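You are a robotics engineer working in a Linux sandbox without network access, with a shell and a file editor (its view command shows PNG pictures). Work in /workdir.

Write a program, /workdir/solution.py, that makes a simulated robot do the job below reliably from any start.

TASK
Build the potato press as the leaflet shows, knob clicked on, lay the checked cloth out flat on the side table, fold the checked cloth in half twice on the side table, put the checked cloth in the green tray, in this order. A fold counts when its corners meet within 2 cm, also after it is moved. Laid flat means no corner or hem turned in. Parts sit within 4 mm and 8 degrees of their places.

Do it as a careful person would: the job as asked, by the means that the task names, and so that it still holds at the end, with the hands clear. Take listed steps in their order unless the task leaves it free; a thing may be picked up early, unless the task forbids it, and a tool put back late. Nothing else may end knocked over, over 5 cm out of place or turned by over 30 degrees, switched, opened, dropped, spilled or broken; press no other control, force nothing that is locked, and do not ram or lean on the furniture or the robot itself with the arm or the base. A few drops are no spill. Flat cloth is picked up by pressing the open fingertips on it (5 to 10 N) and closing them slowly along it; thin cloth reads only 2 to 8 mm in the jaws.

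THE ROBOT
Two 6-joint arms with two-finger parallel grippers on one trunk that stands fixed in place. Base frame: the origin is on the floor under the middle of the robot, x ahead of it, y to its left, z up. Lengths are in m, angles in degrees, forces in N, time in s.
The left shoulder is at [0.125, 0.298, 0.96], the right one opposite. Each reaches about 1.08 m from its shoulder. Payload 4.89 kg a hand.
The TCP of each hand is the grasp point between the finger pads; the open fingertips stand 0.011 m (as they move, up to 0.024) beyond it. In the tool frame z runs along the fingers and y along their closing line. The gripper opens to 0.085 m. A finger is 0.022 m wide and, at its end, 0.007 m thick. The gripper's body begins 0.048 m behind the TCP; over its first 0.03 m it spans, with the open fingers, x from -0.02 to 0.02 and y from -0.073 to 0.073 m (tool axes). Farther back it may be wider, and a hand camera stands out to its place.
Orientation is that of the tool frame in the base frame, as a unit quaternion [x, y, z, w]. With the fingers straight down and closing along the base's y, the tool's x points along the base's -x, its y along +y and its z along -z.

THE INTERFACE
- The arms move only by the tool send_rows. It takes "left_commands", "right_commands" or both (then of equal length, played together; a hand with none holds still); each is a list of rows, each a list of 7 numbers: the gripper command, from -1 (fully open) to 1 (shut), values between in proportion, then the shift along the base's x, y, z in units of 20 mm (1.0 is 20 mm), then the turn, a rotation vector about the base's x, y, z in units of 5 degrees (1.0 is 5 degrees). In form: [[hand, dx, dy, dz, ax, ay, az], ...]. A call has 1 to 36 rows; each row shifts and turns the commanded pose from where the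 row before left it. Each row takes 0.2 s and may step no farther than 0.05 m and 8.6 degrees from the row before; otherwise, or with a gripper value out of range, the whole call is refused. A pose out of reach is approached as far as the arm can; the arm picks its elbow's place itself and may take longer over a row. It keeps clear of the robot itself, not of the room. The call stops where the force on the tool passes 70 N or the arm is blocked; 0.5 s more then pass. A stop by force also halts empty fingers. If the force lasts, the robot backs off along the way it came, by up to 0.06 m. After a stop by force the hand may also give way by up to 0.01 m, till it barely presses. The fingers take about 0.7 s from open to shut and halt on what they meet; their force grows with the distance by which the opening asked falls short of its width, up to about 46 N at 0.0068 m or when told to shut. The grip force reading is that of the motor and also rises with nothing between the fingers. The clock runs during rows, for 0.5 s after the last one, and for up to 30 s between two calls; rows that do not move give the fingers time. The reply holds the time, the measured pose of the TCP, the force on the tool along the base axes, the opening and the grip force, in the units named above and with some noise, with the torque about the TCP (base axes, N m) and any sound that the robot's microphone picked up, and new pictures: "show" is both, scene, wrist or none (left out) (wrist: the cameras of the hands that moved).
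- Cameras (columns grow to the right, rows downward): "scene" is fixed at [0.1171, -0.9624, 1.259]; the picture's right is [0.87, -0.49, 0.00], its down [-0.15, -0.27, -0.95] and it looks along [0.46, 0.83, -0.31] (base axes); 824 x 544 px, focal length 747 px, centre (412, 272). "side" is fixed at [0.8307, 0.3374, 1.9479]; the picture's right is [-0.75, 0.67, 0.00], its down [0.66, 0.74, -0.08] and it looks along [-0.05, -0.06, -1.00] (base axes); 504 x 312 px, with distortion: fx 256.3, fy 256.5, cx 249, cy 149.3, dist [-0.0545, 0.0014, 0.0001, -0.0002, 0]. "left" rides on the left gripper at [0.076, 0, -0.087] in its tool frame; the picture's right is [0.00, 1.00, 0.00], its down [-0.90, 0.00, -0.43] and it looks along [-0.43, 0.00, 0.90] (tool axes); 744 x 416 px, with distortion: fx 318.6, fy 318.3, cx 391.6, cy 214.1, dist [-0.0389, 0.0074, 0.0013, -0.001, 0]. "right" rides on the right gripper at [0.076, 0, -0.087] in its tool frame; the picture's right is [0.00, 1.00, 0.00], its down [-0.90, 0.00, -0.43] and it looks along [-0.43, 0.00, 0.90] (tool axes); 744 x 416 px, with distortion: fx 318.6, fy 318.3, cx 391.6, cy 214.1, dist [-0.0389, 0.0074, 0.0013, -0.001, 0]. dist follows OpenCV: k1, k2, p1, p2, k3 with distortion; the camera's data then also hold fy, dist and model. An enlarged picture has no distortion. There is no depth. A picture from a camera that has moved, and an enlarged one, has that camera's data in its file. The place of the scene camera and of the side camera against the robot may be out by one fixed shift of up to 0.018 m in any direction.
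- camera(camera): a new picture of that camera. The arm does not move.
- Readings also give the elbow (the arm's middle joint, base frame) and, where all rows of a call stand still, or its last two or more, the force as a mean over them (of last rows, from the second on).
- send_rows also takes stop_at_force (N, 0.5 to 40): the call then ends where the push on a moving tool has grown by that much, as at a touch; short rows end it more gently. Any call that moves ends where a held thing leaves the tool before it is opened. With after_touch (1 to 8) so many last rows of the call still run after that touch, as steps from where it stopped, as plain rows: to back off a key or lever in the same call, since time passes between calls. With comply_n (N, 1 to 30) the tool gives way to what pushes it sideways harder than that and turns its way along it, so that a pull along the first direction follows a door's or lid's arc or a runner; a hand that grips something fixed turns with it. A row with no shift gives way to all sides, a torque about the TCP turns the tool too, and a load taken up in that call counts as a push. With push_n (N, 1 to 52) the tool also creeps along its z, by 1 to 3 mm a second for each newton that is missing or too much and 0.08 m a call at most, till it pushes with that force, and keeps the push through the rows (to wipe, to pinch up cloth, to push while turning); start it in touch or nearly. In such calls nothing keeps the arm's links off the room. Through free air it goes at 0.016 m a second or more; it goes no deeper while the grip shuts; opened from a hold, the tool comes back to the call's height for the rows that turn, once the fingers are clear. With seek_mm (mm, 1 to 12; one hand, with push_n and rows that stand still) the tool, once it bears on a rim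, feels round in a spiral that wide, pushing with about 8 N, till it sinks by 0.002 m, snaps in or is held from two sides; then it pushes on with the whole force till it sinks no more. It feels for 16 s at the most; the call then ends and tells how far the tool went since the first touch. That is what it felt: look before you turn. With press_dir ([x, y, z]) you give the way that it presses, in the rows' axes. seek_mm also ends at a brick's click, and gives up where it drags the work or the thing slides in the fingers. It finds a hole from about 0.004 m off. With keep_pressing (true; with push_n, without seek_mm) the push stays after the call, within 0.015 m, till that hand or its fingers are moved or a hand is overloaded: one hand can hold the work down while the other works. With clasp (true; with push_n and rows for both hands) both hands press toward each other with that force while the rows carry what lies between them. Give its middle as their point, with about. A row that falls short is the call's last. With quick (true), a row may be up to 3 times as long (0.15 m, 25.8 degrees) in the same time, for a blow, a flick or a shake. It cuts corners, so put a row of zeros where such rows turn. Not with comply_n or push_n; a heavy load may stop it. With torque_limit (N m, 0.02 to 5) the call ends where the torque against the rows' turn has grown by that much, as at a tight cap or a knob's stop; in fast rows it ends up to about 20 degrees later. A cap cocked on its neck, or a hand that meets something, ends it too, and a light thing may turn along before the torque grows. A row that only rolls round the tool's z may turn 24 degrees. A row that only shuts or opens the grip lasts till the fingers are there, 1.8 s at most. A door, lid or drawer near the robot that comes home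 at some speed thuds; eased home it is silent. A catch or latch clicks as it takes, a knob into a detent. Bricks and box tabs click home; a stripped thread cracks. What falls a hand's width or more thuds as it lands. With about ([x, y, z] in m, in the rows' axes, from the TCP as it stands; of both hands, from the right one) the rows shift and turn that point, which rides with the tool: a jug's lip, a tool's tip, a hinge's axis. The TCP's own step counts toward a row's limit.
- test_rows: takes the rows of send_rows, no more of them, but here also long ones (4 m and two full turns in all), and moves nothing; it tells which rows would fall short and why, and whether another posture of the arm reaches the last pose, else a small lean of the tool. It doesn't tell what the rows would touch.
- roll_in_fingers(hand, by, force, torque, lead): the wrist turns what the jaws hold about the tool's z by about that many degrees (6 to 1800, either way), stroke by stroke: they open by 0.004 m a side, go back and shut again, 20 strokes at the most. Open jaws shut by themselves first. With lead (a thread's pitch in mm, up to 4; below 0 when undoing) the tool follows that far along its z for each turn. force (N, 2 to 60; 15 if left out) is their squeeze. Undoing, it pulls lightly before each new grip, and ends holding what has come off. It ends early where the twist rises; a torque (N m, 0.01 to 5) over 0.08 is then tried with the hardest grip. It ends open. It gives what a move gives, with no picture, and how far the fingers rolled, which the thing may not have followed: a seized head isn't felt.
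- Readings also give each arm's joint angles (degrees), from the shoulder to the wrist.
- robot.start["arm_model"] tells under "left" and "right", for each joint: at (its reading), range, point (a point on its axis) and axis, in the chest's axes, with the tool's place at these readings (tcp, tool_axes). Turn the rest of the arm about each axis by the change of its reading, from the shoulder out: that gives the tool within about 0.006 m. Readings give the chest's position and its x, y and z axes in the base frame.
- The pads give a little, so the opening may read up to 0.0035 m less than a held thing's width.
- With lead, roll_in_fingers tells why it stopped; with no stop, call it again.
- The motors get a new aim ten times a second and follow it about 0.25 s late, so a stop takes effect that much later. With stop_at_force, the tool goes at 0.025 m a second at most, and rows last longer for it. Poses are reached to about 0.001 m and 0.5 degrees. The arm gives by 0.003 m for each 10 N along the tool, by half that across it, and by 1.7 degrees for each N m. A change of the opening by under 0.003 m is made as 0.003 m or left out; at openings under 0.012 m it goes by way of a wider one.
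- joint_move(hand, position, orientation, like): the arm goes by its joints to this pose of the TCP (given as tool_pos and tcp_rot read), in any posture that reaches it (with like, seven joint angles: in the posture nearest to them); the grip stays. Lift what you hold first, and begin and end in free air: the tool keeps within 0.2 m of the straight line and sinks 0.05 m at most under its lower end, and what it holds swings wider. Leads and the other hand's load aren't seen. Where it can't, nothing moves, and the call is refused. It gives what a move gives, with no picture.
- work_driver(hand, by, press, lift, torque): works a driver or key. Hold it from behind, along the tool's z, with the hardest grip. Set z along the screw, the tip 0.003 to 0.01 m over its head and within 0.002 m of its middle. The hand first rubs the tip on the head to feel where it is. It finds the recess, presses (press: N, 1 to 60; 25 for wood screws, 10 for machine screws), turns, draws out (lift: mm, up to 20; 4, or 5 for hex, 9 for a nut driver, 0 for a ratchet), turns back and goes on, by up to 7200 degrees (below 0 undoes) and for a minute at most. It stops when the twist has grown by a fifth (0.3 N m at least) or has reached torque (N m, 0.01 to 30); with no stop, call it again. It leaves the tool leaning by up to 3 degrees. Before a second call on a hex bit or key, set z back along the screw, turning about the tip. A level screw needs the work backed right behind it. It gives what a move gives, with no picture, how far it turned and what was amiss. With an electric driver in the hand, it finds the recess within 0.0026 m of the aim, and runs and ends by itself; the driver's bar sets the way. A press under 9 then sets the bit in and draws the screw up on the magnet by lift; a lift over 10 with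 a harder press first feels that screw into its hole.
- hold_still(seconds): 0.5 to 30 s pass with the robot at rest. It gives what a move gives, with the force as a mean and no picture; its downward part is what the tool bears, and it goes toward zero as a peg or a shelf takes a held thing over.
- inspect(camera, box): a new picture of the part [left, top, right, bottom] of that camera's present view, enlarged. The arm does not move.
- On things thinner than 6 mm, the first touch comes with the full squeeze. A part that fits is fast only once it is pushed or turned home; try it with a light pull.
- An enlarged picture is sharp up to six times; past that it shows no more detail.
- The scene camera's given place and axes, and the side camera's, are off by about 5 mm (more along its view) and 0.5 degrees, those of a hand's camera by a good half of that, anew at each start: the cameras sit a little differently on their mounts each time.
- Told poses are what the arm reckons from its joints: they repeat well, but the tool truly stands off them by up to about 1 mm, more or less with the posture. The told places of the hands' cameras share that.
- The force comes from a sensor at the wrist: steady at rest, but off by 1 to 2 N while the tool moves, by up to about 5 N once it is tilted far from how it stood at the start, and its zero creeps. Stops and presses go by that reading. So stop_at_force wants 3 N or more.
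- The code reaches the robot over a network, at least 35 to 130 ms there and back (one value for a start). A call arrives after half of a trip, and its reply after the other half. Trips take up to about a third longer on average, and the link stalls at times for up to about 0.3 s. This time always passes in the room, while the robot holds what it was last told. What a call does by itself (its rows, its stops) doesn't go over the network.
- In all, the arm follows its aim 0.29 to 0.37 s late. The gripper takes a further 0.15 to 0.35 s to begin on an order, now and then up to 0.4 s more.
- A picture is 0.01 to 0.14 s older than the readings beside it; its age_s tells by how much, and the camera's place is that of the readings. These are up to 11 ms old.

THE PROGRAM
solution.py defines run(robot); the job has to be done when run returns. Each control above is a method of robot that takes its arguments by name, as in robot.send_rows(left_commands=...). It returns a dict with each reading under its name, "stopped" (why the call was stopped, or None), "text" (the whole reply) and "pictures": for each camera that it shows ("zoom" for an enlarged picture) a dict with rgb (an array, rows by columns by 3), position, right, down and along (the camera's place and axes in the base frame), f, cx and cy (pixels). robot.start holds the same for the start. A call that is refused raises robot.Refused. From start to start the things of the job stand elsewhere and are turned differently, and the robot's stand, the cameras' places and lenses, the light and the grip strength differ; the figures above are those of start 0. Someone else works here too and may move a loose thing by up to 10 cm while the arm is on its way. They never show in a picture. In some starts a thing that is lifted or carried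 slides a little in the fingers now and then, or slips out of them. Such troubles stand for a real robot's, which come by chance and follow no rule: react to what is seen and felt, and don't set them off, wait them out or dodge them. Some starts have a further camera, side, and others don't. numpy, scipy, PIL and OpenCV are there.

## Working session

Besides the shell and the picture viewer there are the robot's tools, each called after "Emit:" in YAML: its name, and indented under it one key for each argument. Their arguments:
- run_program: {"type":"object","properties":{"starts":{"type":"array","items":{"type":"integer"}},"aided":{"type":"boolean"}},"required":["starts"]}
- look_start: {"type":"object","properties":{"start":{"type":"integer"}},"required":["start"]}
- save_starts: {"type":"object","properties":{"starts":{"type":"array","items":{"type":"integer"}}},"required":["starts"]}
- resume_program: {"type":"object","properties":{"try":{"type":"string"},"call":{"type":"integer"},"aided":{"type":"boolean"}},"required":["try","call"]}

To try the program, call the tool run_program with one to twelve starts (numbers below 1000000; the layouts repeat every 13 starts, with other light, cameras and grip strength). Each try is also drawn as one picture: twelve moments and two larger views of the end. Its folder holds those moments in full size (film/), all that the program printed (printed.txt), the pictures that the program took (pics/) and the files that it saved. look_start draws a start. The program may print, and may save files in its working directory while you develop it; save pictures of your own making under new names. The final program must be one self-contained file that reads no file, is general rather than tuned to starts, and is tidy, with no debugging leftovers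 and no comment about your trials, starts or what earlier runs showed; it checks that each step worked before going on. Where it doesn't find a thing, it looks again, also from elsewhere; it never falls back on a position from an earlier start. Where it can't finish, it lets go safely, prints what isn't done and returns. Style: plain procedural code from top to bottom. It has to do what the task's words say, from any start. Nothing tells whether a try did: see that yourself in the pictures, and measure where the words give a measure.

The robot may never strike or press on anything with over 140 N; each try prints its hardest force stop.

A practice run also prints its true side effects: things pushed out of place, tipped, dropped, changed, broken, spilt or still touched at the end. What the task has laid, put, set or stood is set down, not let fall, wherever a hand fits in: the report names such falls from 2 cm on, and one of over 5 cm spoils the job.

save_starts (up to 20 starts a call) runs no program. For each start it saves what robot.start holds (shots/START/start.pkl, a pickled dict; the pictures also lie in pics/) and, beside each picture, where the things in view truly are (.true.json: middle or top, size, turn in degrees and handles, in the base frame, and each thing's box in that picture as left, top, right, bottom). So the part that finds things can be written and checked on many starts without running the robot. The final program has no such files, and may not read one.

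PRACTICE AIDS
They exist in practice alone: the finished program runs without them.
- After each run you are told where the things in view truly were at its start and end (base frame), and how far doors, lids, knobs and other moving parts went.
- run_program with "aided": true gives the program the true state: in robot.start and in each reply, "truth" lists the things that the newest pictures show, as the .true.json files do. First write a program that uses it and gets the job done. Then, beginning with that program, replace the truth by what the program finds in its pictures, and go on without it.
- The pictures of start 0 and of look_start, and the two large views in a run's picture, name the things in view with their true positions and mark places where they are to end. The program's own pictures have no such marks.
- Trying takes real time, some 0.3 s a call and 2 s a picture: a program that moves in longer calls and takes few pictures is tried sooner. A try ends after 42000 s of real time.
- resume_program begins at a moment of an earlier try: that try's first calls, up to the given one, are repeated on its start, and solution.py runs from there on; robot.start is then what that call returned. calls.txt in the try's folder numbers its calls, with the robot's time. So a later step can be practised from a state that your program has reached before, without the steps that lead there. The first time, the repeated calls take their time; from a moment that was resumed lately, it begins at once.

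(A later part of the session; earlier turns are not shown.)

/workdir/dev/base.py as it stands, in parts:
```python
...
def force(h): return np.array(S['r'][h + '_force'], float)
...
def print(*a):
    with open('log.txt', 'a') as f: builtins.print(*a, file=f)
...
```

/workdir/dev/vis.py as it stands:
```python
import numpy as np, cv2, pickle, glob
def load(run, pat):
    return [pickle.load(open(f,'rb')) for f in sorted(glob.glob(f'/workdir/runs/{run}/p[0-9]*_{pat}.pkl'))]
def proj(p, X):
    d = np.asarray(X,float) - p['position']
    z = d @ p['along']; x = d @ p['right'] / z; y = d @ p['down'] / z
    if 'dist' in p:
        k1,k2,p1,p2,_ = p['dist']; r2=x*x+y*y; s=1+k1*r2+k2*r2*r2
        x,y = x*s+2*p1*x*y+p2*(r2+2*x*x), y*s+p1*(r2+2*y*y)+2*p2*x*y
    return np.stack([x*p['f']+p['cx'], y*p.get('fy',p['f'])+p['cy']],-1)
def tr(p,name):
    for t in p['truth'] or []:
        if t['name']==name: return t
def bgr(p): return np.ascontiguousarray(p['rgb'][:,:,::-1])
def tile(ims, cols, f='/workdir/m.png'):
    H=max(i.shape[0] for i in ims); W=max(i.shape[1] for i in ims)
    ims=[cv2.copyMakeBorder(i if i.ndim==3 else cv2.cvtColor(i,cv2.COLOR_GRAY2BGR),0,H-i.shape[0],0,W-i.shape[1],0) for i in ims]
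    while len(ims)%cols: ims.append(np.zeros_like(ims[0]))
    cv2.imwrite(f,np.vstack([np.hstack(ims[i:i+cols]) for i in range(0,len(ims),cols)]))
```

Emit:
run_program:
  starts: [0,1,3,8,13,14,16,21,26,27,29,34]
  aided: true

```text
start 0: the program ran to its end; ended at 137 s after 60 calls; force stops 0; side effects: none; picture: runs/008_start0/film.png
truly, at the start (base frame, m): press beaker middle [0.871, 0.436, 0.777], turned 27.0 degrees; press sieve middle [0.883, 0.665, 0.775], turned -50.0 degrees; press plunger middle [0.741, 0.639, 0.789], turned 76.0 degrees; guide lid middle [0.746, 0.454, 0.751], turned -90.0 degrees; press knob middle [0.671, 0.362, 0.755], turned -75.0 degrees; checked cloth middle [0.858, 0.165, 0.759], its own corners [[0.773, 0.204, 0.749], [0.833, 0.106, 0.741], [0.955, 0.112, 0.741], [0.897, 0.312, 0.741]], 28% lying open; side table top [0.895, 0.2, 0.74], turned -90.0 degrees; cloth tray top [0.909, -0.182, 0.744], turned -58.0 degrees
truly, at the end (base frame, m): press beaker middle [0.871, 0.436, 0.777], turned 27.0 degrees; press sieve middle [0.883, 0.665, 0.775], turned -50.0 degrees; press plunger middle [0.741, 0.639, 0.789], turned 76.0 degrees; guide lid middle [0.746, 0.454, 0.751], turned -90.0 degrees; press knob middle [0.66, 0.363, 0.758], turned -94.0 degrees; checked cloth middle [0.699, 0.15, 0.742], its own corners [[0.619, -0.017, 0.747], [0.625, -0.015, 0.741], [0.624, 0.32, 0.741], [0.621, 0.317, 0.744]], 51% lying open; side table top [0.895, 0.2, 0.74], turned -90.0 degrees; cloth tray top [0.909, -0.182, 0.744], turned -58.0 degrees; green tray middle [0.909, -0.182, 0.752], turned -58.0 degrees

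start 1: the program ran to its end; ended at 162 s after 60 calls; force stops 0; side effects: none; picture: runs/008_start1/film.png
truly, at the start (base frame, m): press beaker middle [0.867, 0.509, 0.777], turned 35.0 degrees; press sieve middle [0.884, 0.685, 0.775], turned -173.0 degrees; press plunger middle [0.764, 0.662, 0.789], turned 48.0 degrees; guide lid middle [0.738, 0.516, 0.751], turned -85.0 degrees; press knob middle [0.851, 0.386, 0.755], turned 57.0 degrees; checked cloth middle [0.905, 0.208, 0.76], its own corners [[0.807, 0.223, 0.75], [0.872, 0.165, 0.741], [0.994, 0.139, 0.741], [0.984, 0.364, 0.747]], 32% lying open; cloth tray top [0.868, -0.178, 0.744], turned -65.0 degrees; green tray middle [0.868, -0.178, 0.752], turned -65.0 degrees
truly, at the end (base frame, m): press beaker middle [0.867, 0.509, 0.777], turned 35.0 degrees; press sieve middle [0.884, 0.685, 0.775], turned -173.0 degrees; press plunger middle [0.764, 0.662, 0.789], turned 48.0 degrees; guide lid middle [0.738, 0.516, 0.751], turned -85.0 degrees; press knob middle [0.851, 0.386, 0.755], turned 57.0 degrees; checked cloth middle [0.699, 0.15, 0.742], its own corners [[0.619, -0.019, 0.744], [0.626, -0.014, 0.741], [0.625, 0.32, 0.741], [0.624, 0.308, 0.751]], 51% lying open; side table top [0.895, 0.2, 0.74], turned -90.0 degrees; cloth tray top [0.868, -0.178, 0.744], turned -65.0 degrees; green tray middle [0.868, -0.178, 0.752], turned -65.0 degrees

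start 3: the program ran to its end; ended at 138 s after 60 calls; force stops 0; side effects: none; picture: runs/008_start3/film.png
truly, at the start (base frame, m): press beaker middle [0.817, 0.53, 0.777], turned 169.0 degrees; press sieve middle [0.876, 0.699, 0.775], turned 37.0 degrees; press plunger middle [0.726, 0.694, 0.789], turned 96.0 degrees; guide lid middle [0.646, 0.539, 0.751], turned -51.0 degrees; press knob middle [0.812, 0.414, 0.755], turned -63.0 degrees; checked cloth middle [0.887, 0.206, 0.762], its own corners [[0.796, 0.22, 0.749], [0.854, 0.148, 0.741], [0.96, 0.128, 0.741], [0.965, 0.355, 0.762]], 29% lying open; cloth tray top [0.848, -0.153, 0.744], turned -117.0 degrees; green tray middle [0.848, -0.153, 0.752], turned -117.0 degrees
truly, at the end (base frame, m): press beaker middle [0.817, 0.53, 0.777], turned 169.0 degrees; press sieve middle [0.876, 0.699, 0.775], turned 37.0 degrees; press plunger middle [0.726, 0.694, 0.789], turned 96.0 degrees; guide lid middle [0.646, 0.539, 0.751], turned -51.0 degrees; press knob middle [0.812, 0.414, 0.755], turned -63.0 degrees; checked cloth middle [0.71, 0.178, 0.743], its own corners [[0.628, -0.002, 0.741], [0.61, 0.046, 0.741], [0.673, 0.368, 0.741], [0.631, 0.333, 0.743]], 53% lying open; side table top [0.895, 0.2, 0.74], turned -90.0 degrees; cloth tray top [0.848, -0.153, 0.744], turned -117.0 degrees; green tray middle [0.848, -0.153, 0.752], turned -117.0 degrees

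start 8: the program ran to its end; ended at 132 s after 60 calls; force stops 0; side effects: none; picture: runs/008_start8/film.png
truly, at the start (base frame, m): press beaker middle [0.9, 0.45, 0.777], turned -45.0 degrees; press sieve middle [0.899, 0.63, 0.775], turned -164.0 degrees; press plunger middle [0.696, 0.642, 0.789], turned 173.0 degrees; guide lid middle [0.69, 0.422, 0.751], turned 70.0 degrees; press knob middle [0.789, 0.468, 0.755], turned 10.0 degrees; checked cloth middle [0.862, 0.168, 0.761], its own corners [[0.777, 0.213, 0.752], [0.827, 0.123, 0.741], [0.923, 0.07, 0.741], [0.964, 0.298, 0.741]], 30% lying open; side table top [0.895, 0.2, 0.74], turned -90.0 degrees; cloth tray top [0.858, -0.165, 0.744], turned -116.0 degrees; door lever middle [0.489, 0.972, 1.021], turned to -0.0 degrees (shut 0.0, open 40.0)
truly, at the end (base frame, m): press beaker middle [0.9, 0.45, 0.777], turned -45.0 degrees; press sieve middle [0.899, 0.63, 0.775], turned -164.0 degrees; press plunger middle [0.696, 0.642, 0.789], turned 173.0 degrees; guide lid middle [0.69, 0.422, 0.751], turned 70.0 degrees; press knob middle [0.789, 0.468, 0.755], turned 10.0 degrees; checked cloth middle [0.697, 0.16, 0.742], its own corners [[0.621, -0.007, 0.742], [0.623, -0.004, 0.741], [0.624, 0.331, 0.741], [0.622, 0.32, 0.743]], 51% lying open; side table top [0.895, 0.2, 0.74], turned -90.0 degrees; cloth tray top [0.858, -0.165, 0.744], turned -116.0 degrees; green tray middle [0.858, -0.165, 0.752], turned -116.0 degrees
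truly, parts that move: door lever turns from 0 (shut) to 40 (open) degrees: -0 at the start, -0 to -0 on the way, -0 at the end

start 13: the program ran to its end; ended at 151 s after 70 calls; force stops 0; side effects: none; picture: runs/008_start13/film.png
truly, at the start (base frame, m): press beaker middle [0.871, 0.436, 0.777], turned 27.0 degrees; press sieve middle [0.883, 0.665, 0.775], turned -50.0 degrees; press plunger middle [0.741, 0.639, 0.789], turned 76.0 degrees; guide lid middle [0.746, 0.454, 0.751], turned -90.0 degrees; press knob middle [0.671, 0.362, 0.755], turned -75.0 degrees; checked cloth middle [0.858, 0.165, 0.759], its own corners [[0.773, 0.204, 0.749], [0.833, 0.106, 0.741], [0.955, 0.112, 0.741], [0.897, 0.312, 0.741]], 28% lying open; cloth tray top [0.909, -0.182, 0.744], turned -58.0 degrees
truly, at the end (base frame, m): press beaker middle [0.871, 0.436, 0.777], turned 27.0 degrees; press sieve middle [0.883, 0.665, 0.775], turned -50.0 degrees; press plunger middle [0.741, 0.639, 0.789], turned 76.0 degrees; guide lid middle [0.746, 0.454, 0.751], turned -90.0 degrees; press knob middle [0.66, 0.366, 0.758], turned -98.0 degrees; checked cloth middle [0.702, 0.151, 0.742], its own corners [[0.623, -0.019, 0.741], [0.619, -0.008, 0.746], [0.638, 0.328, 0.741], [0.627, 0.314, 0.741]], 52% lying open; side table top [0.895, 0.2, 0.74], turned -90.0 degrees; cloth tray top [0.909, -0.182, 0.744], turned -58.0 degrees; green tray middle [0.909, -0.182, 0.752], turned -58.0 degrees

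start 14: the program ran to its end; ended at 86 s after 32 calls; force stops 0; side effects: none; picture: runs/008_start14/film.png
truly, at the start (base frame, m): press beaker middle [0.868, 0.509, 0.777], turned 35.0 degrees; press sieve middle [0.884, 0.684, 0.775], turned -173.0 degrees; press plunger middle [0.764, 0.662, 0.789], turned 48.0 degrees; guide lid middle [0.738, 0.516, 0.751], turned -85.0 degrees; press knob middle [0.851, 0.386, 0.755], turned 57.0 degrees; checked cloth middle [0.905, 0.207, 0.76], its own corners [[0.807, 0.223, 0.75], [0.872, 0.164, 0.741], [0.994, 0.139, 0.741], [0.984, 0.364, 0.747]], 32% lying open; side table top [0.895, 0.2, 0.74], turned -90.0 degrees; cloth tray top [0.868, -0.178, 0.744], turned -65.0 degrees; door lever middle [0.489, 0.972, 1.021], turned to -0.0 degrees (shut 0.0, open 40.0)
truly, at the end (base frame, m): press beaker middle [0.868, 0.509, 0.777], turned 35.0 degrees; press sieve middle [0.884, 0.684, 0.775], turned -173.0 degrees; press plunger middle [0.764, 0.662, 0.789], turned 48.0 degrees; guide lid middle [0.738, 0.516, 0.751], turned -85.0 degrees; press knob middle [0.851, 0.386, 0.755], turned 57.0 degrees; checked cloth middle [0.791, 0.157, 0.741], its own corners [[0.903, -0.013, 0.754], [0.629, -0.005, 0.741], [0.633, 0.331, 0.741], [0.91, 0.312, 0.749]], 91% lying open; side table top [0.895, 0.2, 0.74], turned -90.0 degrees; cloth tray top [0.868, -0.178, 0.744], turned -65.0 degrees; green tray middle [0.868, -0.178, 0.752], turned -65.0 degrees
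truly, parts that move: door lever turns from 0 (shut) to 40 (open) degrees: -0 at the start, -0 to -0 on the way, -0 at the end

start 16: the program ran to its end; ended at 156 s after 60 calls; force stops 0; side effects: none; picture: runs/008_start16/film.png
truly, at the start (base frame, m): press beaker middle [0.817, 0.53, 0.777], turned 169.0 degrees; press sieve middle [0.876, 0.699, 0.775], turned 37.0 degrees; press plunger middle [0.726, 0.694, 0.789], turned 96.0 degrees; guide lid middle [0.646, 0.539, 0.751], turned -51.0 degrees; press knob middle [0.812, 0.414, 0.755], turned -63.0 degrees; checked cloth middle [0.887, 0.206, 0.762], its own corners [[0.796, 0.22, 0.749], [0.854, 0.148, 0.741], [0.96, 0.128, 0.741], [0.965, 0.355, 0.762]], 29% lying open; side table top [0.895, 0.2, 0.74], turned -90.0 degrees; cloth tray top [0.848, -0.153, 0.744], turned -117.0 degrees; door lever middle [0.489, 0.972, 1.021], turned to -0.0 degrees (shut 0.0, open 40.0)
truly, at the end (base frame, m): press beaker middle [0.817, 0.53, 0.777], turned 169.0 degrees; press sieve middle [0.876, 0.699, 0.775], turned 37.0 degrees; press plunger middle [0.726, 0.694, 0.789], turned 96.0 degrees; guide lid middle [0.646, 0.539, 0.751], turned -51.0 degrees; press knob middle [0.812, 0.414, 0.755], turned -63.0 degrees; checked cloth middle [0.7, 0.168, 0.742], its own corners [[0.638, -0.009, 0.742], [0.622, 0.014, 0.741], [0.624, 0.344, 0.741], [0.619, 0.324, 0.746]], 52% lying open; side table top [0.895, 0.2, 0.74], turned -90.0 degrees; cloth tray top [0.848, -0.153, 0.744], turned -117.0 degrees; green tray middle [0.848, -0.153, 0.752], turned -117.0 degrees
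truly, parts that move: door lever turns from 0 (shut) to 40 (open) degrees: -0 at the start, -0 to -0 on the way, -0 at the end

start 21: the program ran to its end; ended at 139 s after 60 calls; force stops 0; side effects: none; picture: runs/008_start21/film.png
truly, at the start (base frame, m): press beaker middle [0.9, 0.45, 0.777], turned -45.0 degrees; press sieve middle [0.899, 0.63, 0.775], turned -164.0 degrees; press plunger middle [0.696, 0.642, 0.789], turned 173.0 degrees; guide lid middle [0.69, 0.422, 0.751], turned 70.0 degrees; press knob middle [0.789, 0.468, 0.755], turned 10.0 degrees; checked cloth middle [0.862, 0.168, 0.761], its own corners [[0.777, 0.213, 0.752], [0.827, 0.123, 0.741], [0.923, 0.07, 0.741], [0.964, 0.298, 0.741]], 30% lying open; side table top [0.895, 0.2, 0.74], turned -90.0 degrees; cloth tray top [0.858, -0.165, 0.744], turned -116.0 degrees; green tray middle [0.858, -0.165, 0.752], turned -116.0 degrees
truly, at the end (base frame, m): press beaker middle [0.9, 0.45, 0.777], turned -45.0 degrees; press sieve middle [0.899, 0.63, 0.775], turned -164.0 degrees; press plunger middle [0.696, 0.642, 0.789], turned 173.0 degrees; guide lid middle [0.69, 0.422, 0.751], turned 70.0 degrees; press knob middle [0.789, 0.468, 0.755], turned 10.0 degrees; checked cloth middle [0.697, 0.159, 0.742], its own corners [[0.62, -0.008, 0.742], [0.626, -0.007, 0.741], [0.622, 0.329, 0.741], [0.62, 0.32, 0.742]], 51% lying open; side table top [0.895, 0.2, 0.74], turned -90.0 degrees; cloth tray top [0.858, -0.165, 0.744], turned -116.0 degrees; green tray middle [0.858, -0.165, 0.752], turned -116.0 degrees

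start 26: the program ran to its end; ended at 188 s after 70 calls; force stops 0; side effects: none; picture: runs/008_start26/film.png
truly, at the start (base frame, m): press beaker middle [0.871, 0.436, 0.777], turned 27.0 degrees; press sieve middle [0.883, 0.665, 0.775], turned -50.0 degrees; press plunger middle [0.741, 0.639, 0.789], turned 76.0 degrees; guide lid middle [0.746, 0.454, 0.751], turned -90.0 degrees; press knob middle [0.671, 0.362, 0.755], turned -75.0 degrees; checked cloth middle [0.858, 0.165, 0.759], its own corners [[0.773, 0.204, 0.749], [0.833, 0.106, 0.741], [0.955, 0.112, 0.741], [0.897, 0.312, 0.741]], 28% lying open; side table top [0.895, 0.2, 0.74], turned -90.0 degrees; cloth tray top [0.909, -0.182, 0.744], turned -58.0 degrees
truly, at the end (base frame, m): press beaker middle [0.871, 0.436, 0.777], turned 27.0 degrees; press sieve middle [0.883, 0.665, 0.775], turned -50.0 degrees; press plunger middle [0.741, 0.639, 0.789], turned 76.0 degrees; guide lid middle [0.746, 0.454, 0.751], turned -90.0 degrees; press knob middle [0.656, 0.371, 0.755], turned -69.0 degrees; checked cloth middle [0.709, 0.154, 0.743], its own corners [[0.635, -0.013, 0.741], [0.608, 0.003, 0.741], [0.636, 0.334, 0.741], [0.662, 0.319, 0.744]], 54% lying open; side table top [0.895, 0.2, 0.74], turned -90.0 degrees; cloth tray top [0.909, -0.182, 0.744], turned -58.0 degrees; green tray middle [0.909, -0.182, 0.752], turned -58.0 degrees

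start 27: the program ran to its end; ended at 165 s after 70 calls; force stops 0; side effects: none; picture: runs/008_start27/film.png
truly, at the start (base frame, m): press beaker middle [0.868, 0.509, 0.777], turned 35.0 degrees; press sieve middle [0.884, 0.684, 0.775], turned -173.0 degrees; press plunger middle [0.764, 0.662, 0.789], turned 48.0 degrees; guide lid middle [0.738, 0.516, 0.751], turned -85.0 degrees; press knob middle [0.851, 0.386, 0.755], turned 57.0 degrees; checked cloth middle [0.905, 0.207, 0.76], its own corners [[0.807, 0.223, 0.75], [0.872, 0.164, 0.741], [0.994, 0.139, 0.741], [0.984, 0.364, 0.747]], 32% lying open; side table top [0.895, 0.2, 0.74], turned -90.0 degrees; cloth tray top [0.868, -0.178, 0.744], turned -65.0 degrees
truly, at the end (base frame, m): press beaker middle [0.868, 0.509, 0.777], turned 35.0 degrees; press sieve middle [0.884, 0.684, 0.775], turned -173.0 degrees; press plunger middle [0.764, 0.662, 0.789], turned 48.0 degrees; guide lid middle [0.738, 0.516, 0.751], turned -85.0 degrees; press knob middle [0.851, 0.386, 0.755], turned 57.0 degrees; checked cloth middle [0.697, 0.149, 0.742], its own corners [[0.626, -0.023, 0.745], [0.621, -0.014, 0.743], [0.623, 0.319, 0.748], [0.621, 0.311, 0.741]], 50% lying open; side table top [0.895, 0.2, 0.74], turned -90.0 degrees; cloth tray top [0.868, -0.178, 0.744], turned -65.0 degrees; green tray middle [0.868, -0.178, 0.752], turned -65.0 degrees

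start 29: the program ran to its end; ended at 79 s after 22 calls; force stops 0; side effects: none; picture: runs/008_start29/film.png
truly, at the start (base frame, m): press beaker middle [0.817, 0.53, 0.777], turned 169.0 degrees; press sieve middle [0.876, 0.699, 0.775], turned 37.0 degrees; press plunger middle [0.726, 0.694, 0.789], turned 96.0 degrees; guide lid middle [0.646, 0.539, 0.751], turned -51.0 degrees; press knob middle [0.812, 0.414, 0.755], turned -63.0 degrees; checked cloth middle [0.887, 0.206, 0.762], its own corners [[0.796, 0.22, 0.749], [0.854, 0.148, 0.741], [0.96, 0.128, 0.741], [0.965, 0.355, 0.762]], 29% lying open; side table top [0.895, 0.2, 0.74], turned -90.0 degrees; cloth tray top [0.848, -0.153, 0.744], turned -117.0 degrees; door lever middle [0.489, 0.972, 1.021], turned to -0.0 degrees (shut 0.0, open 40.0); green tray middle [0.848, -0.153, 0.752], turned -117.0 degrees
truly, at the end (base frame, m): press beaker middle [0.817, 0.53, 0.777], turned 169.0 degrees; press sieve middle [0.876, 0.699, 0.775], turned 37.0 degrees; press plunger middle [0.726, 0.694, 0.789], turned 96.0 degrees; guide lid middle [0.646, 0.539, 0.751], turned -51.0 degrees; press knob middle [0.812, 0.414, 0.755], turned -63.0 degrees; checked cloth middle [0.746, 0.324, 0.744], its own corners [[0.553, 0.377, 0.713], [0.731, 0.198, 0.755], [0.891, 0.324, 0.761], [0.631, 0.378, 0.757]], 46% lying open; side table top [0.895, 0.2, 0.74], turned -90.0 degrees; cloth tray top [0.848, -0.153, 0.744], turned -117.0 degrees; green tray middle [0.848, -0.153, 0.752], turned -117.0 degrees
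truly, parts that move: door lever turns from 0 (shut) to 40 (open) degrees: -0 at the start, -0 to -0 on the way, -0 at the end

start 34: the program ran to its end; ended at 144 s after 64 calls; force stops 0; side effects: none; picture: runs/008_start34/film.png
truly, at the start (base frame, m): press beaker middle [0.9, 0.45, 0.777], turned -45.0 degrees; press sieve middle [0.899, 0.63, 0.775], turned -164.0 degrees; press plunger middle [0.696, 0.642, 0.789], turned 173.0 degrees; guide lid middle [0.69, 0.422, 0.751], turned 70.0 degrees; press knob middle [0.789, 0.468, 0.755], turned 10.0 degrees; checked cloth middle [0.862, 0.168, 0.761], its own corners [[0.777, 0.213, 0.752], [0.827, 0.123, 0.741], [0.923, 0.07, 0.741], [0.964, 0.298, 0.741]], 30% lying open; side table top [0.895, 0.2, 0.74], turned -90.0 degrees; cloth tray top [0.858, -0.165, 0.744], turned -116.0 degrees; door lever middle [0.489, 0.972, 1.021], turned to -0.0 degrees (shut 0.0, open 40.0)
truly, at the end (base frame, m): press beaker middle [0.9, 0.45, 0.777], turned -45.0 degrees; press sieve middle [0.899, 0.63, 0.775], turned -164.0 degrees; press plunger middle [0.696, 0.642, 0.789], turned 173.0 degrees; guide lid middle [0.69, 0.423, 0.751], turned 69.0 degrees; press knob middle [0.789, 0.468, 0.755], turned 10.0 degrees; checked cloth middle [0.706, 0.154, 0.742], its own corners [[0.64, -0.022, 0.745], [0.626, 0.002, 0.741], [0.638, 0.334, 0.741], [0.627, 0.309, 0.744]], 51% lying open; side table top [0.895, 0.2, 0.74], turned -90.0 degrees; cloth tray top [0.858, -0.165, 0.744], turned -116.0 degrees; green tray middle [0.858, -0.165, 0.752], turned -116.0 degrees
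truly, parts that move: door lever turns from 0 (shut) to 40 (open) degrees: -0 at the start, -0 to -0 on the way, -0 at the end
```

```bash
cd /workdir; cat runs/008_start0/log.txt | cut -c1-260; for d in runs/008_*; do echo $d; grep -E "^start|^sides|GAPS|PINCH|CLAMP|span|TRIAL" $d/log.txt | cut -c1-160; done
```

```text
start 0 0.04 0.045 7
pinch 4.4s left t 10.7 [0.8935 0.2952 0.7647] F [-0.5 -0.9  7. ] w 0.0023 gf 46.3 None
pinch 4.4s right t 18.0 [0.7846 0.1979 0.7667] F [-0.1 -2.4  7.1] w 0.0012 gf 45.9 None
stopped stopped in row 7 (right hand): the force on the tool changed by as much as was asked; the commanded pose now lies on the row's line, as far along as the tool got
span 0.262103252067021 0.0023 0.0012 [-0.1 -4.7  0.1] [-0.6  4.2  0. ]
flatlaid {'centre': [0.819, 0.175, 0.742], 'top_z': 0.761, 'own_corners': [[0.957, -0.003, 0.743], [0.633, 0.043, 0.741], [0.696, 0.368, 0.746], [0.935, 0.285, 0.742]], 'lies_open': 0.88}
flat {'centre': [0.821, 0.174, 0.742], 'top_z': 0.768, 'own_corners': [[0.959, -0.012, 0.741], [0.633, 0.044, 0.741], [0.697, 0.368, 0.746], [0.921, 0.282, 0.742]], 'lies_open': 0.93}
sides [0.296 0.331 0.33  0.24 ] 0.93
pinch 5.4s left t 44.0 [0.7084 0.3518 0.7649] F [ 0.9 -1.2  8. ] w 0.0023 gf 45.7 None
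pinch 5.4s right t 44.0 [0.6503 0.0543 0.7657] F [ 0.3 -1.7  7.9] w 0.002 gf 45.9 None
TRIAL left 0.035 -0.005 True 0.0023 46.0
TRIAL right 0.035 -0.005 True 0.002 45.8
span 0.30293022218691945 0.0023 0.002 [-0.3 -0.1 -0.3] [-0.3  0.8 -0.1]
flatlaid {'centre': [0.788, 0.148, 0.743], 'top_z': 0.776, 'own_corners': [[0.622, -0.016, 0.745], [0.92, -0.005, 0.776], [0.925, 0.315, 0.747], [0.629, 0.318, 0.742]], 'lies_open': 0.92}
flat {'centre': [0.79, 0.148, 0.741], 'top_z': 0.758, 'own_corners': [[0.622, -0.016, 0.745], [0.957, -0.016, 0.744], [0.95, 0.311, 0.758], [0.629, 0.318, 0.743]], 'lies_open': 1.0}
sides [0.334 0.335 0.327 0.321] 1.0
pinch 5.7s left t 71.8 [0.7907 0.3    0.7649] F [ 0.8 -1.1  5.4] w 0.0023 gf 45.7 None
pinch 5.7s right t 71.8 [ 0.7906 -0.002   0.7657] F [ 0.6 -1.   6.7] w 0.0023 gf 45.5 None
F1PINCH 0.0023 0.0023
f1laid {'centre': [0.699, 0.15, 0.743], 'top_z': 0.763, 'own_corners': [[0.619, -0.017, 0.747], [0.625, -0.016, 0.741], [0.624, 0.32, 0.741], [0.621, 0.317, 0.744]], 'lies_open': 0.49}
f1 {'centre': [0.699, 0.15, 0.742], 'top_z': 0.755, 'own_corners': [[0.619, -0.017, 0.747], [0.625, -0.015, 0.741], [0.624, 0.32, 0.741], [0.621, 0.317, 0.744]], 'lies_open': 0.51}
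GAPS1 [[-0.003, -0.003, 0.003], [-0.006, -0.002, 0.006]]
ODD ['left hand out of reach, approached as far as the arm can: row 1 (row 1: the arm would meet the other arm; short by 0.005 m and 0.0 degrees)']
pinch 4.6s left t 97.1 [0.7629 0.1514 0.8288] F [-0.6  0.1  0.3] w 0.0 gf 32.9 None
pinch 4.6s right t 97.1 [0.6188 0.1362 0.8288] F [-0.3  0.1  0.7] w 0.0 gf 36.9 None
F2PINCH 0.0 0.0
ODD ['right hand out of reach, approached as far as the arm can: row 1 (row 1: the arm would meet the other arm; short by 0.028 m and 0.0 degrees)']
f2hang {'centre': [0.699, 0.15, 0.742], 'top_z': 0.755, 'own_corners': [[0.619, -0.017, 0.747], [0.625, -0.015, 0.741], [0.624, 0.32, 0.741], [0.621, 0.317, 0.744]], 'lies_open': 0.51}
ODD ['left hand out of reach, approached as far as the arm can: row 1 (row 1: the arm would meet the other arm; short by 0.012 m and 5.0 degrees)']
f2laid {'centre': [0.699, 0.15, 0.742], 'top_z': 0.755, 'own_corners': [[0.619, -0.017, 0.747], [0.625, -0.015, 0.741], [0.624, 0.32, 0.741], [0.621, 0.317, 0.744]], 'lies_open': 0.51}
f2 {'centre': [0.699, 0.15, 0.742], 'top_z': 0.755, 'own_corners': [[0.619, -0.017, 0.747], [0.625, -0.015, 0.741], [0.624, 0.32, 0.741], [0.621, 0.317, 0.744]], 'lies_open': 0.51}
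GAPS2 [[-0.003, -0.168, 0.004], [0.003, -0.166, -0.002], [0.002, 0.169, -0.002], [-0.001, 0.166, 0.001]]
ODD ['left hand out of reach, approached as far as the arm can: row 19 (row 19: joint 4 at its end (1 is at the shoulder); short by 0.011 m and 3.0 degrees)']
CLAMP 0.0 0.0
carry {'centre': [0.699, 0.15, 0.742], 'top_z': 0.755, 'own_corners': [[0.619, -0.017, 0.747], [0.625, -0.015, 0.741], [0.624, 0.32, 0.741], [0.621, 0.317, 0.744]], 'lies_open': 0.51}
end {'centre': [0.699, 0.15, 0.742], 'top_z': 0.755, 'own_corners': [[0.619, -0.017, 0.747], [0.625, -0.015, 0.741], [0.624, 0.32, 0.741], [0.621, 0.317, 0.744]], 'lies_open': 0.51}
GAPS3 [[-0.003, -0.168, 0.004], [0.003, -0.166, -0.002], [0.002, 0.169, -0.002], [-0.001, 0.166, 0.001]]
runs/008_start0
start 0 0.04 0.045 7
span 0.262103252067021 0.0023 0.0012 [-0.1 -4.7  0.1] [-0.6  4.2  0. ]
sides [0.296 0.331 0.33  0.24 ] 0.93
TRIAL left 0.035 -0.005 True 0.0023 46.0
TRIAL right 0.035 -0.005 True 0.002 45.8
span 0.30293022218691945 0.0023 0.002 [-0.3 -0.1 -0.3] [-0.3  0.8 -0.1]
sides [0.334 0.335 0.327 0.321] 1.0
F1PINCH 0.0023 0.0023
GAPS1 [[-0.003, -0.003, 0.003], [-0.006, -0.002, 0.006]]
F2PINCH 0.0 0.0
GAPS2 [[-0.003, -0.168, 0.004], [0.003, -0.166, -0.002], [0.002, 0.169, -0.002], [-0.001, 0.166, 0.001]]
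CLAMP 0.0 0.0
GAPS3 [[-0.003, -0.168, 0.004], [0.003, -0.166, -0.002], [0.002, 0.169, -0.002], [-0.001, 0.166, 0.001]]
runs/008_start1
start 1 0.05 0.045 7
span 0.27865082161158755 0.0035 0.0029 [ 0.6 -3.9  0.4] [-0.3  3.8 -0.1]
sides [0.313 0.228 0.334 0.261] 0.8
TRIAL left 0.035 -0.005 True 0.0024 45.3
TRIAL right 0.035 -0.005 True 0.0024 46.0
span 0.30343399423216777 0.0024 0.0024 [ 0.  -0.5  0.2] [-0.1  0.1  0.1]
sides [0.327 0.328 0.329 0.322] 1.0
F1PINCH 0.0024 0.0024
GAPS1 [[-0.001, -0.012, 0.01], [-0.007, -0.005, 0.003]]
F2PINCH 0.0 0.0
GAPS2 [[-0.005, -0.168, -0.0], [0.002, -0.163, -0.003], [0.001, 0.171, -0.003], [0.0, 0.159, 0.007]]
CLAMP 0.0 0.0
GAPS3 [[-0.005, -0.168, -0.0], [0.002, -0.163, -0.003], [0.001, 0.171, -0.003], [0.0, 0.159, 0.007]]
runs/008_start13
start 13 0.05 0.06 7
span 0.2719619179882647 0.0023 0.0013 [-0.4 -4.1  0.3] [ 0.1  4.  -1. ]
sides [0.268 0.292 0.272 0.259] 0.86
TRIAL left 0.035 -0.005 True 0.0017 40.9
TRIAL right 0.035 -0.005 True 0.0023 40.6
span 0.2558889001697329 0.0017 0.0023 [-0.1 -7.1 -0.3] [ 0.   7.  -0.6]
sides [0.267 0.329 0.266 0.312] 0.87
TRIAL left 0.035 -0.005 True 0.0023 40.8
TRIAL right 0.035 -0.005 True 0.0023 41.0
span 0.25192083647413904 0.0023 0.0023 [ 0.3 -7.3 -0.7] [-0.4  6.4 -0.7]
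sides [0.312 0.324 0.331 0.324] 0.95
F1PINCH 0.0026 0.0023
GAPS1 [[0.011, 0.014, 0.0], [-0.004, 0.011, 0.005]]
F2PINCH 0.0 0.0
GAPS2 [[-0.004, -0.173, -0.001], [-0.008, -0.162, 0.004], [0.011, 0.174, -0.001], [0.0, 0.16, -0.001]]
CLAMP 0.0 0.0
GAPS3 [[-0.004, -0.173, -0.001], [-0.008, -0.162, 0.004], [0.011, 0.174, -0.001], [0.0, 0.16, -0.001]]
runs/008_start14
start 14 0.035 0.06 7
span 0.275792441422947 0.0023 0.0028 [ 0.8 -4.1  0.3] [-0.3  4.2  0.3]
sides [0.315 0.223 0.331 0.263] 0.81
TRIAL left 0.035 -0.005 True 0.0021 33.8
TRIAL right 0.035 -0.005 True 0.0023 38.4
span 0.3023980665412304 0.0021 0.0023 [ 0.  -1.   0.5] [-0.2  0.7  0.3]
sides [0.328 0.325 0.325 0.301] 1.0
TRIAL left 0.035 -0.005 True 0.0023 37.4
TRIAL right 0.035 -0.005 True 0.0021 37.1
span 0.30336412045867006 0.0023 0.0021 [ 0.5 -1.  -0.1] [0.2 1.3 0. ]
sides [0.325 0.274 0.336 0.278] 0.91
runs/008_start16
start 16 0.04 0.08 7
span 0.28369266193050824 0.0024 0.0019 [ 0.9 -3.7  0.3] [-1.1  3.3  0.2]
sides [0.31  0.265 0.334 0.235] 0.87
TRIAL left 0.035 -0.005 True 0.0016 40.5
TRIAL right 0.035 -0.005 True 0.0019 40.7
span 0.3040320604310534 0.0016 0.0019 [ 0.2 -0.3 -0.3] [0.4 0.7 0.2]
sides [0.333 0.327 0.32  0.326] 0.99
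F1PINCH 0.0024 0.0019
GAPS1 [[-0.005, -0.02, 0.005], [0.016, -0.023, 0.001]]
F2PINCH 0.0 0.0
GAPS2 [[0.012, -0.177, -0.001], [-0.004, -0.154, -0.002], [-0.002, 0.176, -0.002], [-0.007, 0.156, 0.003]]
CLAMP 0.0 0.0
GAPS3 [[0.012, -0.177, -0.001], [-0.004, -0.154, -0.002], [-0.002, 0.176, -0.002], [-0.007, 0.156, 0.003]]
runs/008_start21
start 21 0.05 0.08 7
span 0.2733967510370591 0.0019 0.0015 [ 0.6 -4.3  0.3] [-0.6  4.4 -0.2]
sides [0.298 0.323 0.333 0.312] 0.96
TRIAL left 0.035 -0.005 True 0.0015 50.6
TRIAL right 0.035 -0.005 True 0.0019 50.9
span 0.30393389854224634 0.0015 0.0019 [ 0.   0.5 -0.2] [ 0.1  0.5 -0.4]
sides [0.33  0.335 0.326 0.322] 0.99
F1PINCH 0.0027 0.0023
GAPS1 [[-0.002, -0.009, 0.001], [-0.006, -0.001, 0.001]]
F2PINCH 0.0 0.0
GAPS2 [[-0.002, -0.166, 0.0], [0.004, -0.166, -0.001], [0.0, 0.17, -0.001], [-0.002, 0.162, 0.0]]
CLAMP 0.0 0.0
GAPS3 [[-0.002, -0.166, 0.0], [0.004, -0.166, -0.001], [0.0, 0.17, -0.001], [-0.002, 0.162, 0.0]]
runs/008_start26
start 26 0.035 0.08 7
span 0.26952379709148483 0.0027 0.0024 [ 0.5 -3.3 -0.3] [-0.2  3.9 -0.5]
sides [0.291 0.316 0.333 0.255] 0.92
TRIAL left 0.035 -0.005 False 0.0316 22.7
TRIAL right 0.035 -0.005 True 0.0024 38.3
TRIAL left 0.045 -0.002 True 0.0024 39.0
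span 0.3032981139436134 0.0024 0.0024 [-0.5  0.1 -0.9] [ 0.1  0.2 -0.4]
sides [0.332 0.325 0.321 0.315] 0.99
F1PINCH 0.0019 0.0
F1PINCH 0.0024 0.0024
GAPS1 [[0.026, -0.015, 0.003], [0.027, -0.016, 0.0]]
F2PINCH 0.0 0.0
GAPS2 [[-0.0, -0.174, -0.001], [-0.027, -0.158, -0.001], [0.001, 0.173, -0.001], [0.027, 0.158, 0.002]]
CLAMP 0.0 0.0
GAPS3 [[-0.0, -0.174, -0.001], [-0.027, -0.158, -0.001], [0.001, 0.173, -0.001], [0.027, 0.158, 0.002]]
runs/008_start27
start 27 0.04 0.06 14
span 0.2752282628423409 0.0023 0.0023 [ 0.1 -3.9 -0.2] [0.3 3.6 1. ]
sides [0.315 0.212 0.333 0.278] 0.82
TRIAL left 0.035 -0.005 True 0.0023 37.4
TRIAL right 0.035 -0.005 True 0.0023 38.2
span 0.30406973047784414 0.0023 0.0023 [-0.1  0.   0.1] [0.2 1.  0. ]
sides [0.331 0.284 0.328 0.275] 0.92
TRIAL left 0.035 -0.005 True 0.002 37.7
TRIAL right 0.035 -0.005 True 0.002 37.8
span 0.30269971191501494 0.002 0.002 [ 0.1 -0.8 -0.1] [0.8 0.6 0.3]
sides [0.32  0.321 0.334 0.317] 0.97
F1PINCH 0.0017 0.0023
GAPS1 [[0.002, 0.008, 0.007], [-0.005, 0.009, -0.002]]
F2PINCH 0.0 0.0
GAPS2 [[0.003, -0.171, 0.001], [-0.002, -0.162, -0.001], [0.0, 0.171, 0.004], [-0.002, 0.163, -0.003]]
CLAMP 0.0 0.0
GAPS3 [[0.003, -0.171, 0.001], [-0.002, -0.162, -0.001], [0.0, 0.171, 0.004], [-0.002, 0.163, -0.003]]
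runs/008_start29
start 29 0.05 0.06 14
span 0.2763895873581089 0.0022 0.0019 [ 0.9 -4.5  0.1] [-1.1  3.6 -0.3]
sides [0.294 0.27  0.252 0.226] 0.76
TRIAL left 0.035 -0.005 True 0.0019 45.9
TRIAL right 0.035 -0.005 True 0.0022 15.7
span 0.3015642163511746 0.0019 0.0 [-0.2 -0.2 -0.4] [ 0.1 -0.2  0.1]
sides [0.09  0.256 0.204 0.266] 0.46
runs/008_start3
start 3 0.035 0.045 7
span 0.2773875406921177 0.0021 0.0015 [ 0.6 -2.4  0.1] [-0.4  2.7 -0.4]
sides [0.301 0.269 0.334 0.234] 0.87
TRIAL left 0.035 -0.005 True 0.0015 39.7
TRIAL right 0.035 -0.005 True 0.0015 39.9
span 0.30406973013828414 0.0015 0.0015 [ 1.1 -0.5 -0.6] [0.  0.5 0.2]
sides [0.335 0.315 0.314 0.317] 0.96
F1PINCH 0.0021 0.0015
GAPS1 [[-0.042, -0.035, 0.002], [0.018, -0.048, 0.0]]
F2PINCH 0.0 0.0
GAPS2 [[-0.007, -0.188, -0.0], [-0.025, -0.14, -0.0], [0.038, 0.182, -0.0], [-0.004, 0.147, 0.002]]
CLAMP 0.0 0.0
GAPS3 [[-0.007, -0.188, -0.0], [-0.025, -0.14, -0.0], [0.038, 0.182, -0.0], [-0.004, 0.147, 0.002]]
runs/008_start34
start 34 0.035 0.06 14
span 0.2762191451609871 0.0024 0.0015 [-0.2 -3.8  0.2] [-0.1  4.9 -0.4]
sides [0.279 0.318 0.335 0.258] 0.94
TRIAL left 0.035 -0.005 True 0.0015 52.2
TRIAL right 0.035 -0.005 True 0.0015 51.9
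span 0.3045017905032528 0.0015 0.0015 [-0.1  0.3 -0.4] [ 0.1  0.3 -0.3]
sides [0.329 0.312 0.314 0.321] 0.98
F1PINCH 0.0 0.0015
F1PINCH 0.0024 0.0024
GAPS1 [[-0.011, -0.025, 0.003], [0.014, -0.024, 0.004]]
F2PINCH 0.0 0.0
GAPS2 [[0.007, -0.178, 0.002], [-0.007, -0.154, -0.002], [0.005, 0.178, -0.002], [-0.006, 0.153, 0.001]]
CLAMP 0.0 0.0
GAPS3 [[0.007, -0.178, 0.002], [-0.007, -0.154, -0.002], [0.005, 0.178, -0.002], [-0.006, 0.153, 0.001]]
runs/008_start8
start 8 0.04 0.06 7
span 0.2748761585918364 0.0023 0.0015 [ 0.7 -4.   0.3] [-1.   4.  -0.2]
sides [0.304 0.326 0.333 0.326] 0.97
TRIAL left 0.035 -0.005 True 0.0015 40.7
TRIAL right 0.035 -0.005 True 0.0023 40.8
span 0.3028643595788182 0.0015 0.0023 [ 0.1 -0.3 -0.3] [-0.6  1.2  0.8]
sides [0.328 0.322 0.324 0.321] 0.98
F1PINCH 0.0027 0.0023
GAPS1 [[-0.002, -0.011, 0.002], [-0.002, -0.003, 0.001]]
F2PINCH 0.0 0.0
GAPS2 [[-0.001, -0.167, 0.0], [0.001, -0.164, -0.001], [0.002, 0.171, -0.001], [-0.0, 0.16, 0.001]]
CLAMP 0.0 0.0
GAPS3 [[-0.001, -0.167, 0.0], [0.001, -0.164, -0.001], [0.002, 0.171, -0.001], [-0.0, 0.16, 0.001]]
```

```bash
cd /workdir
cat > dev/sheet.py <<'EOF'
import sys; sys.path.insert(0,'/workdir/dev')
from vis import *
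import os
run, pats, cols, W = sys.argv[1], sys.argv[2].split(','), int(sys.argv[3]), int(sys.argv[4])
sel = sys.argv[5].split(',') if len(sys.argv) > 5 else None
ims=[]
for d in sorted(glob.glob(f'/workdir/runs/{run}_*'), key=lambda d:int(d.split('start')[-1].split('_')[0])):
    n=d.split('start')[-1]
    if sel and n not in sel: continue
    for f in sorted(glob.glob(d+'/p[0-9]*.pkl')):
        nm=os.path.basename(f)[:-4].split('_',1)[1]
        if nm in pats:
            im=bgr(pickle.load(open(f,'rb'))); im=cv2.resize(im,(W,int(W*im.shape[0]/im.shape[1])),interpolation=cv2.INTER_AREA)
            im=cv2.convertScaleAbs(im,alpha=min(2,200/np.percentile(im.max(2),95)))
            cv2.putText(im,n+' '+os.path.basename(f)[1:-4],(4,14),0,0.45,(0,255,255),1); ims.append(im)
tile(ims,cols); print(len(ims))
EOF
python3 dev/sheet.py 008 f1 3 500; cp m.png m1.png; python3 dev/sheet.py 008 flat 5 380
```

```text
10
27
```

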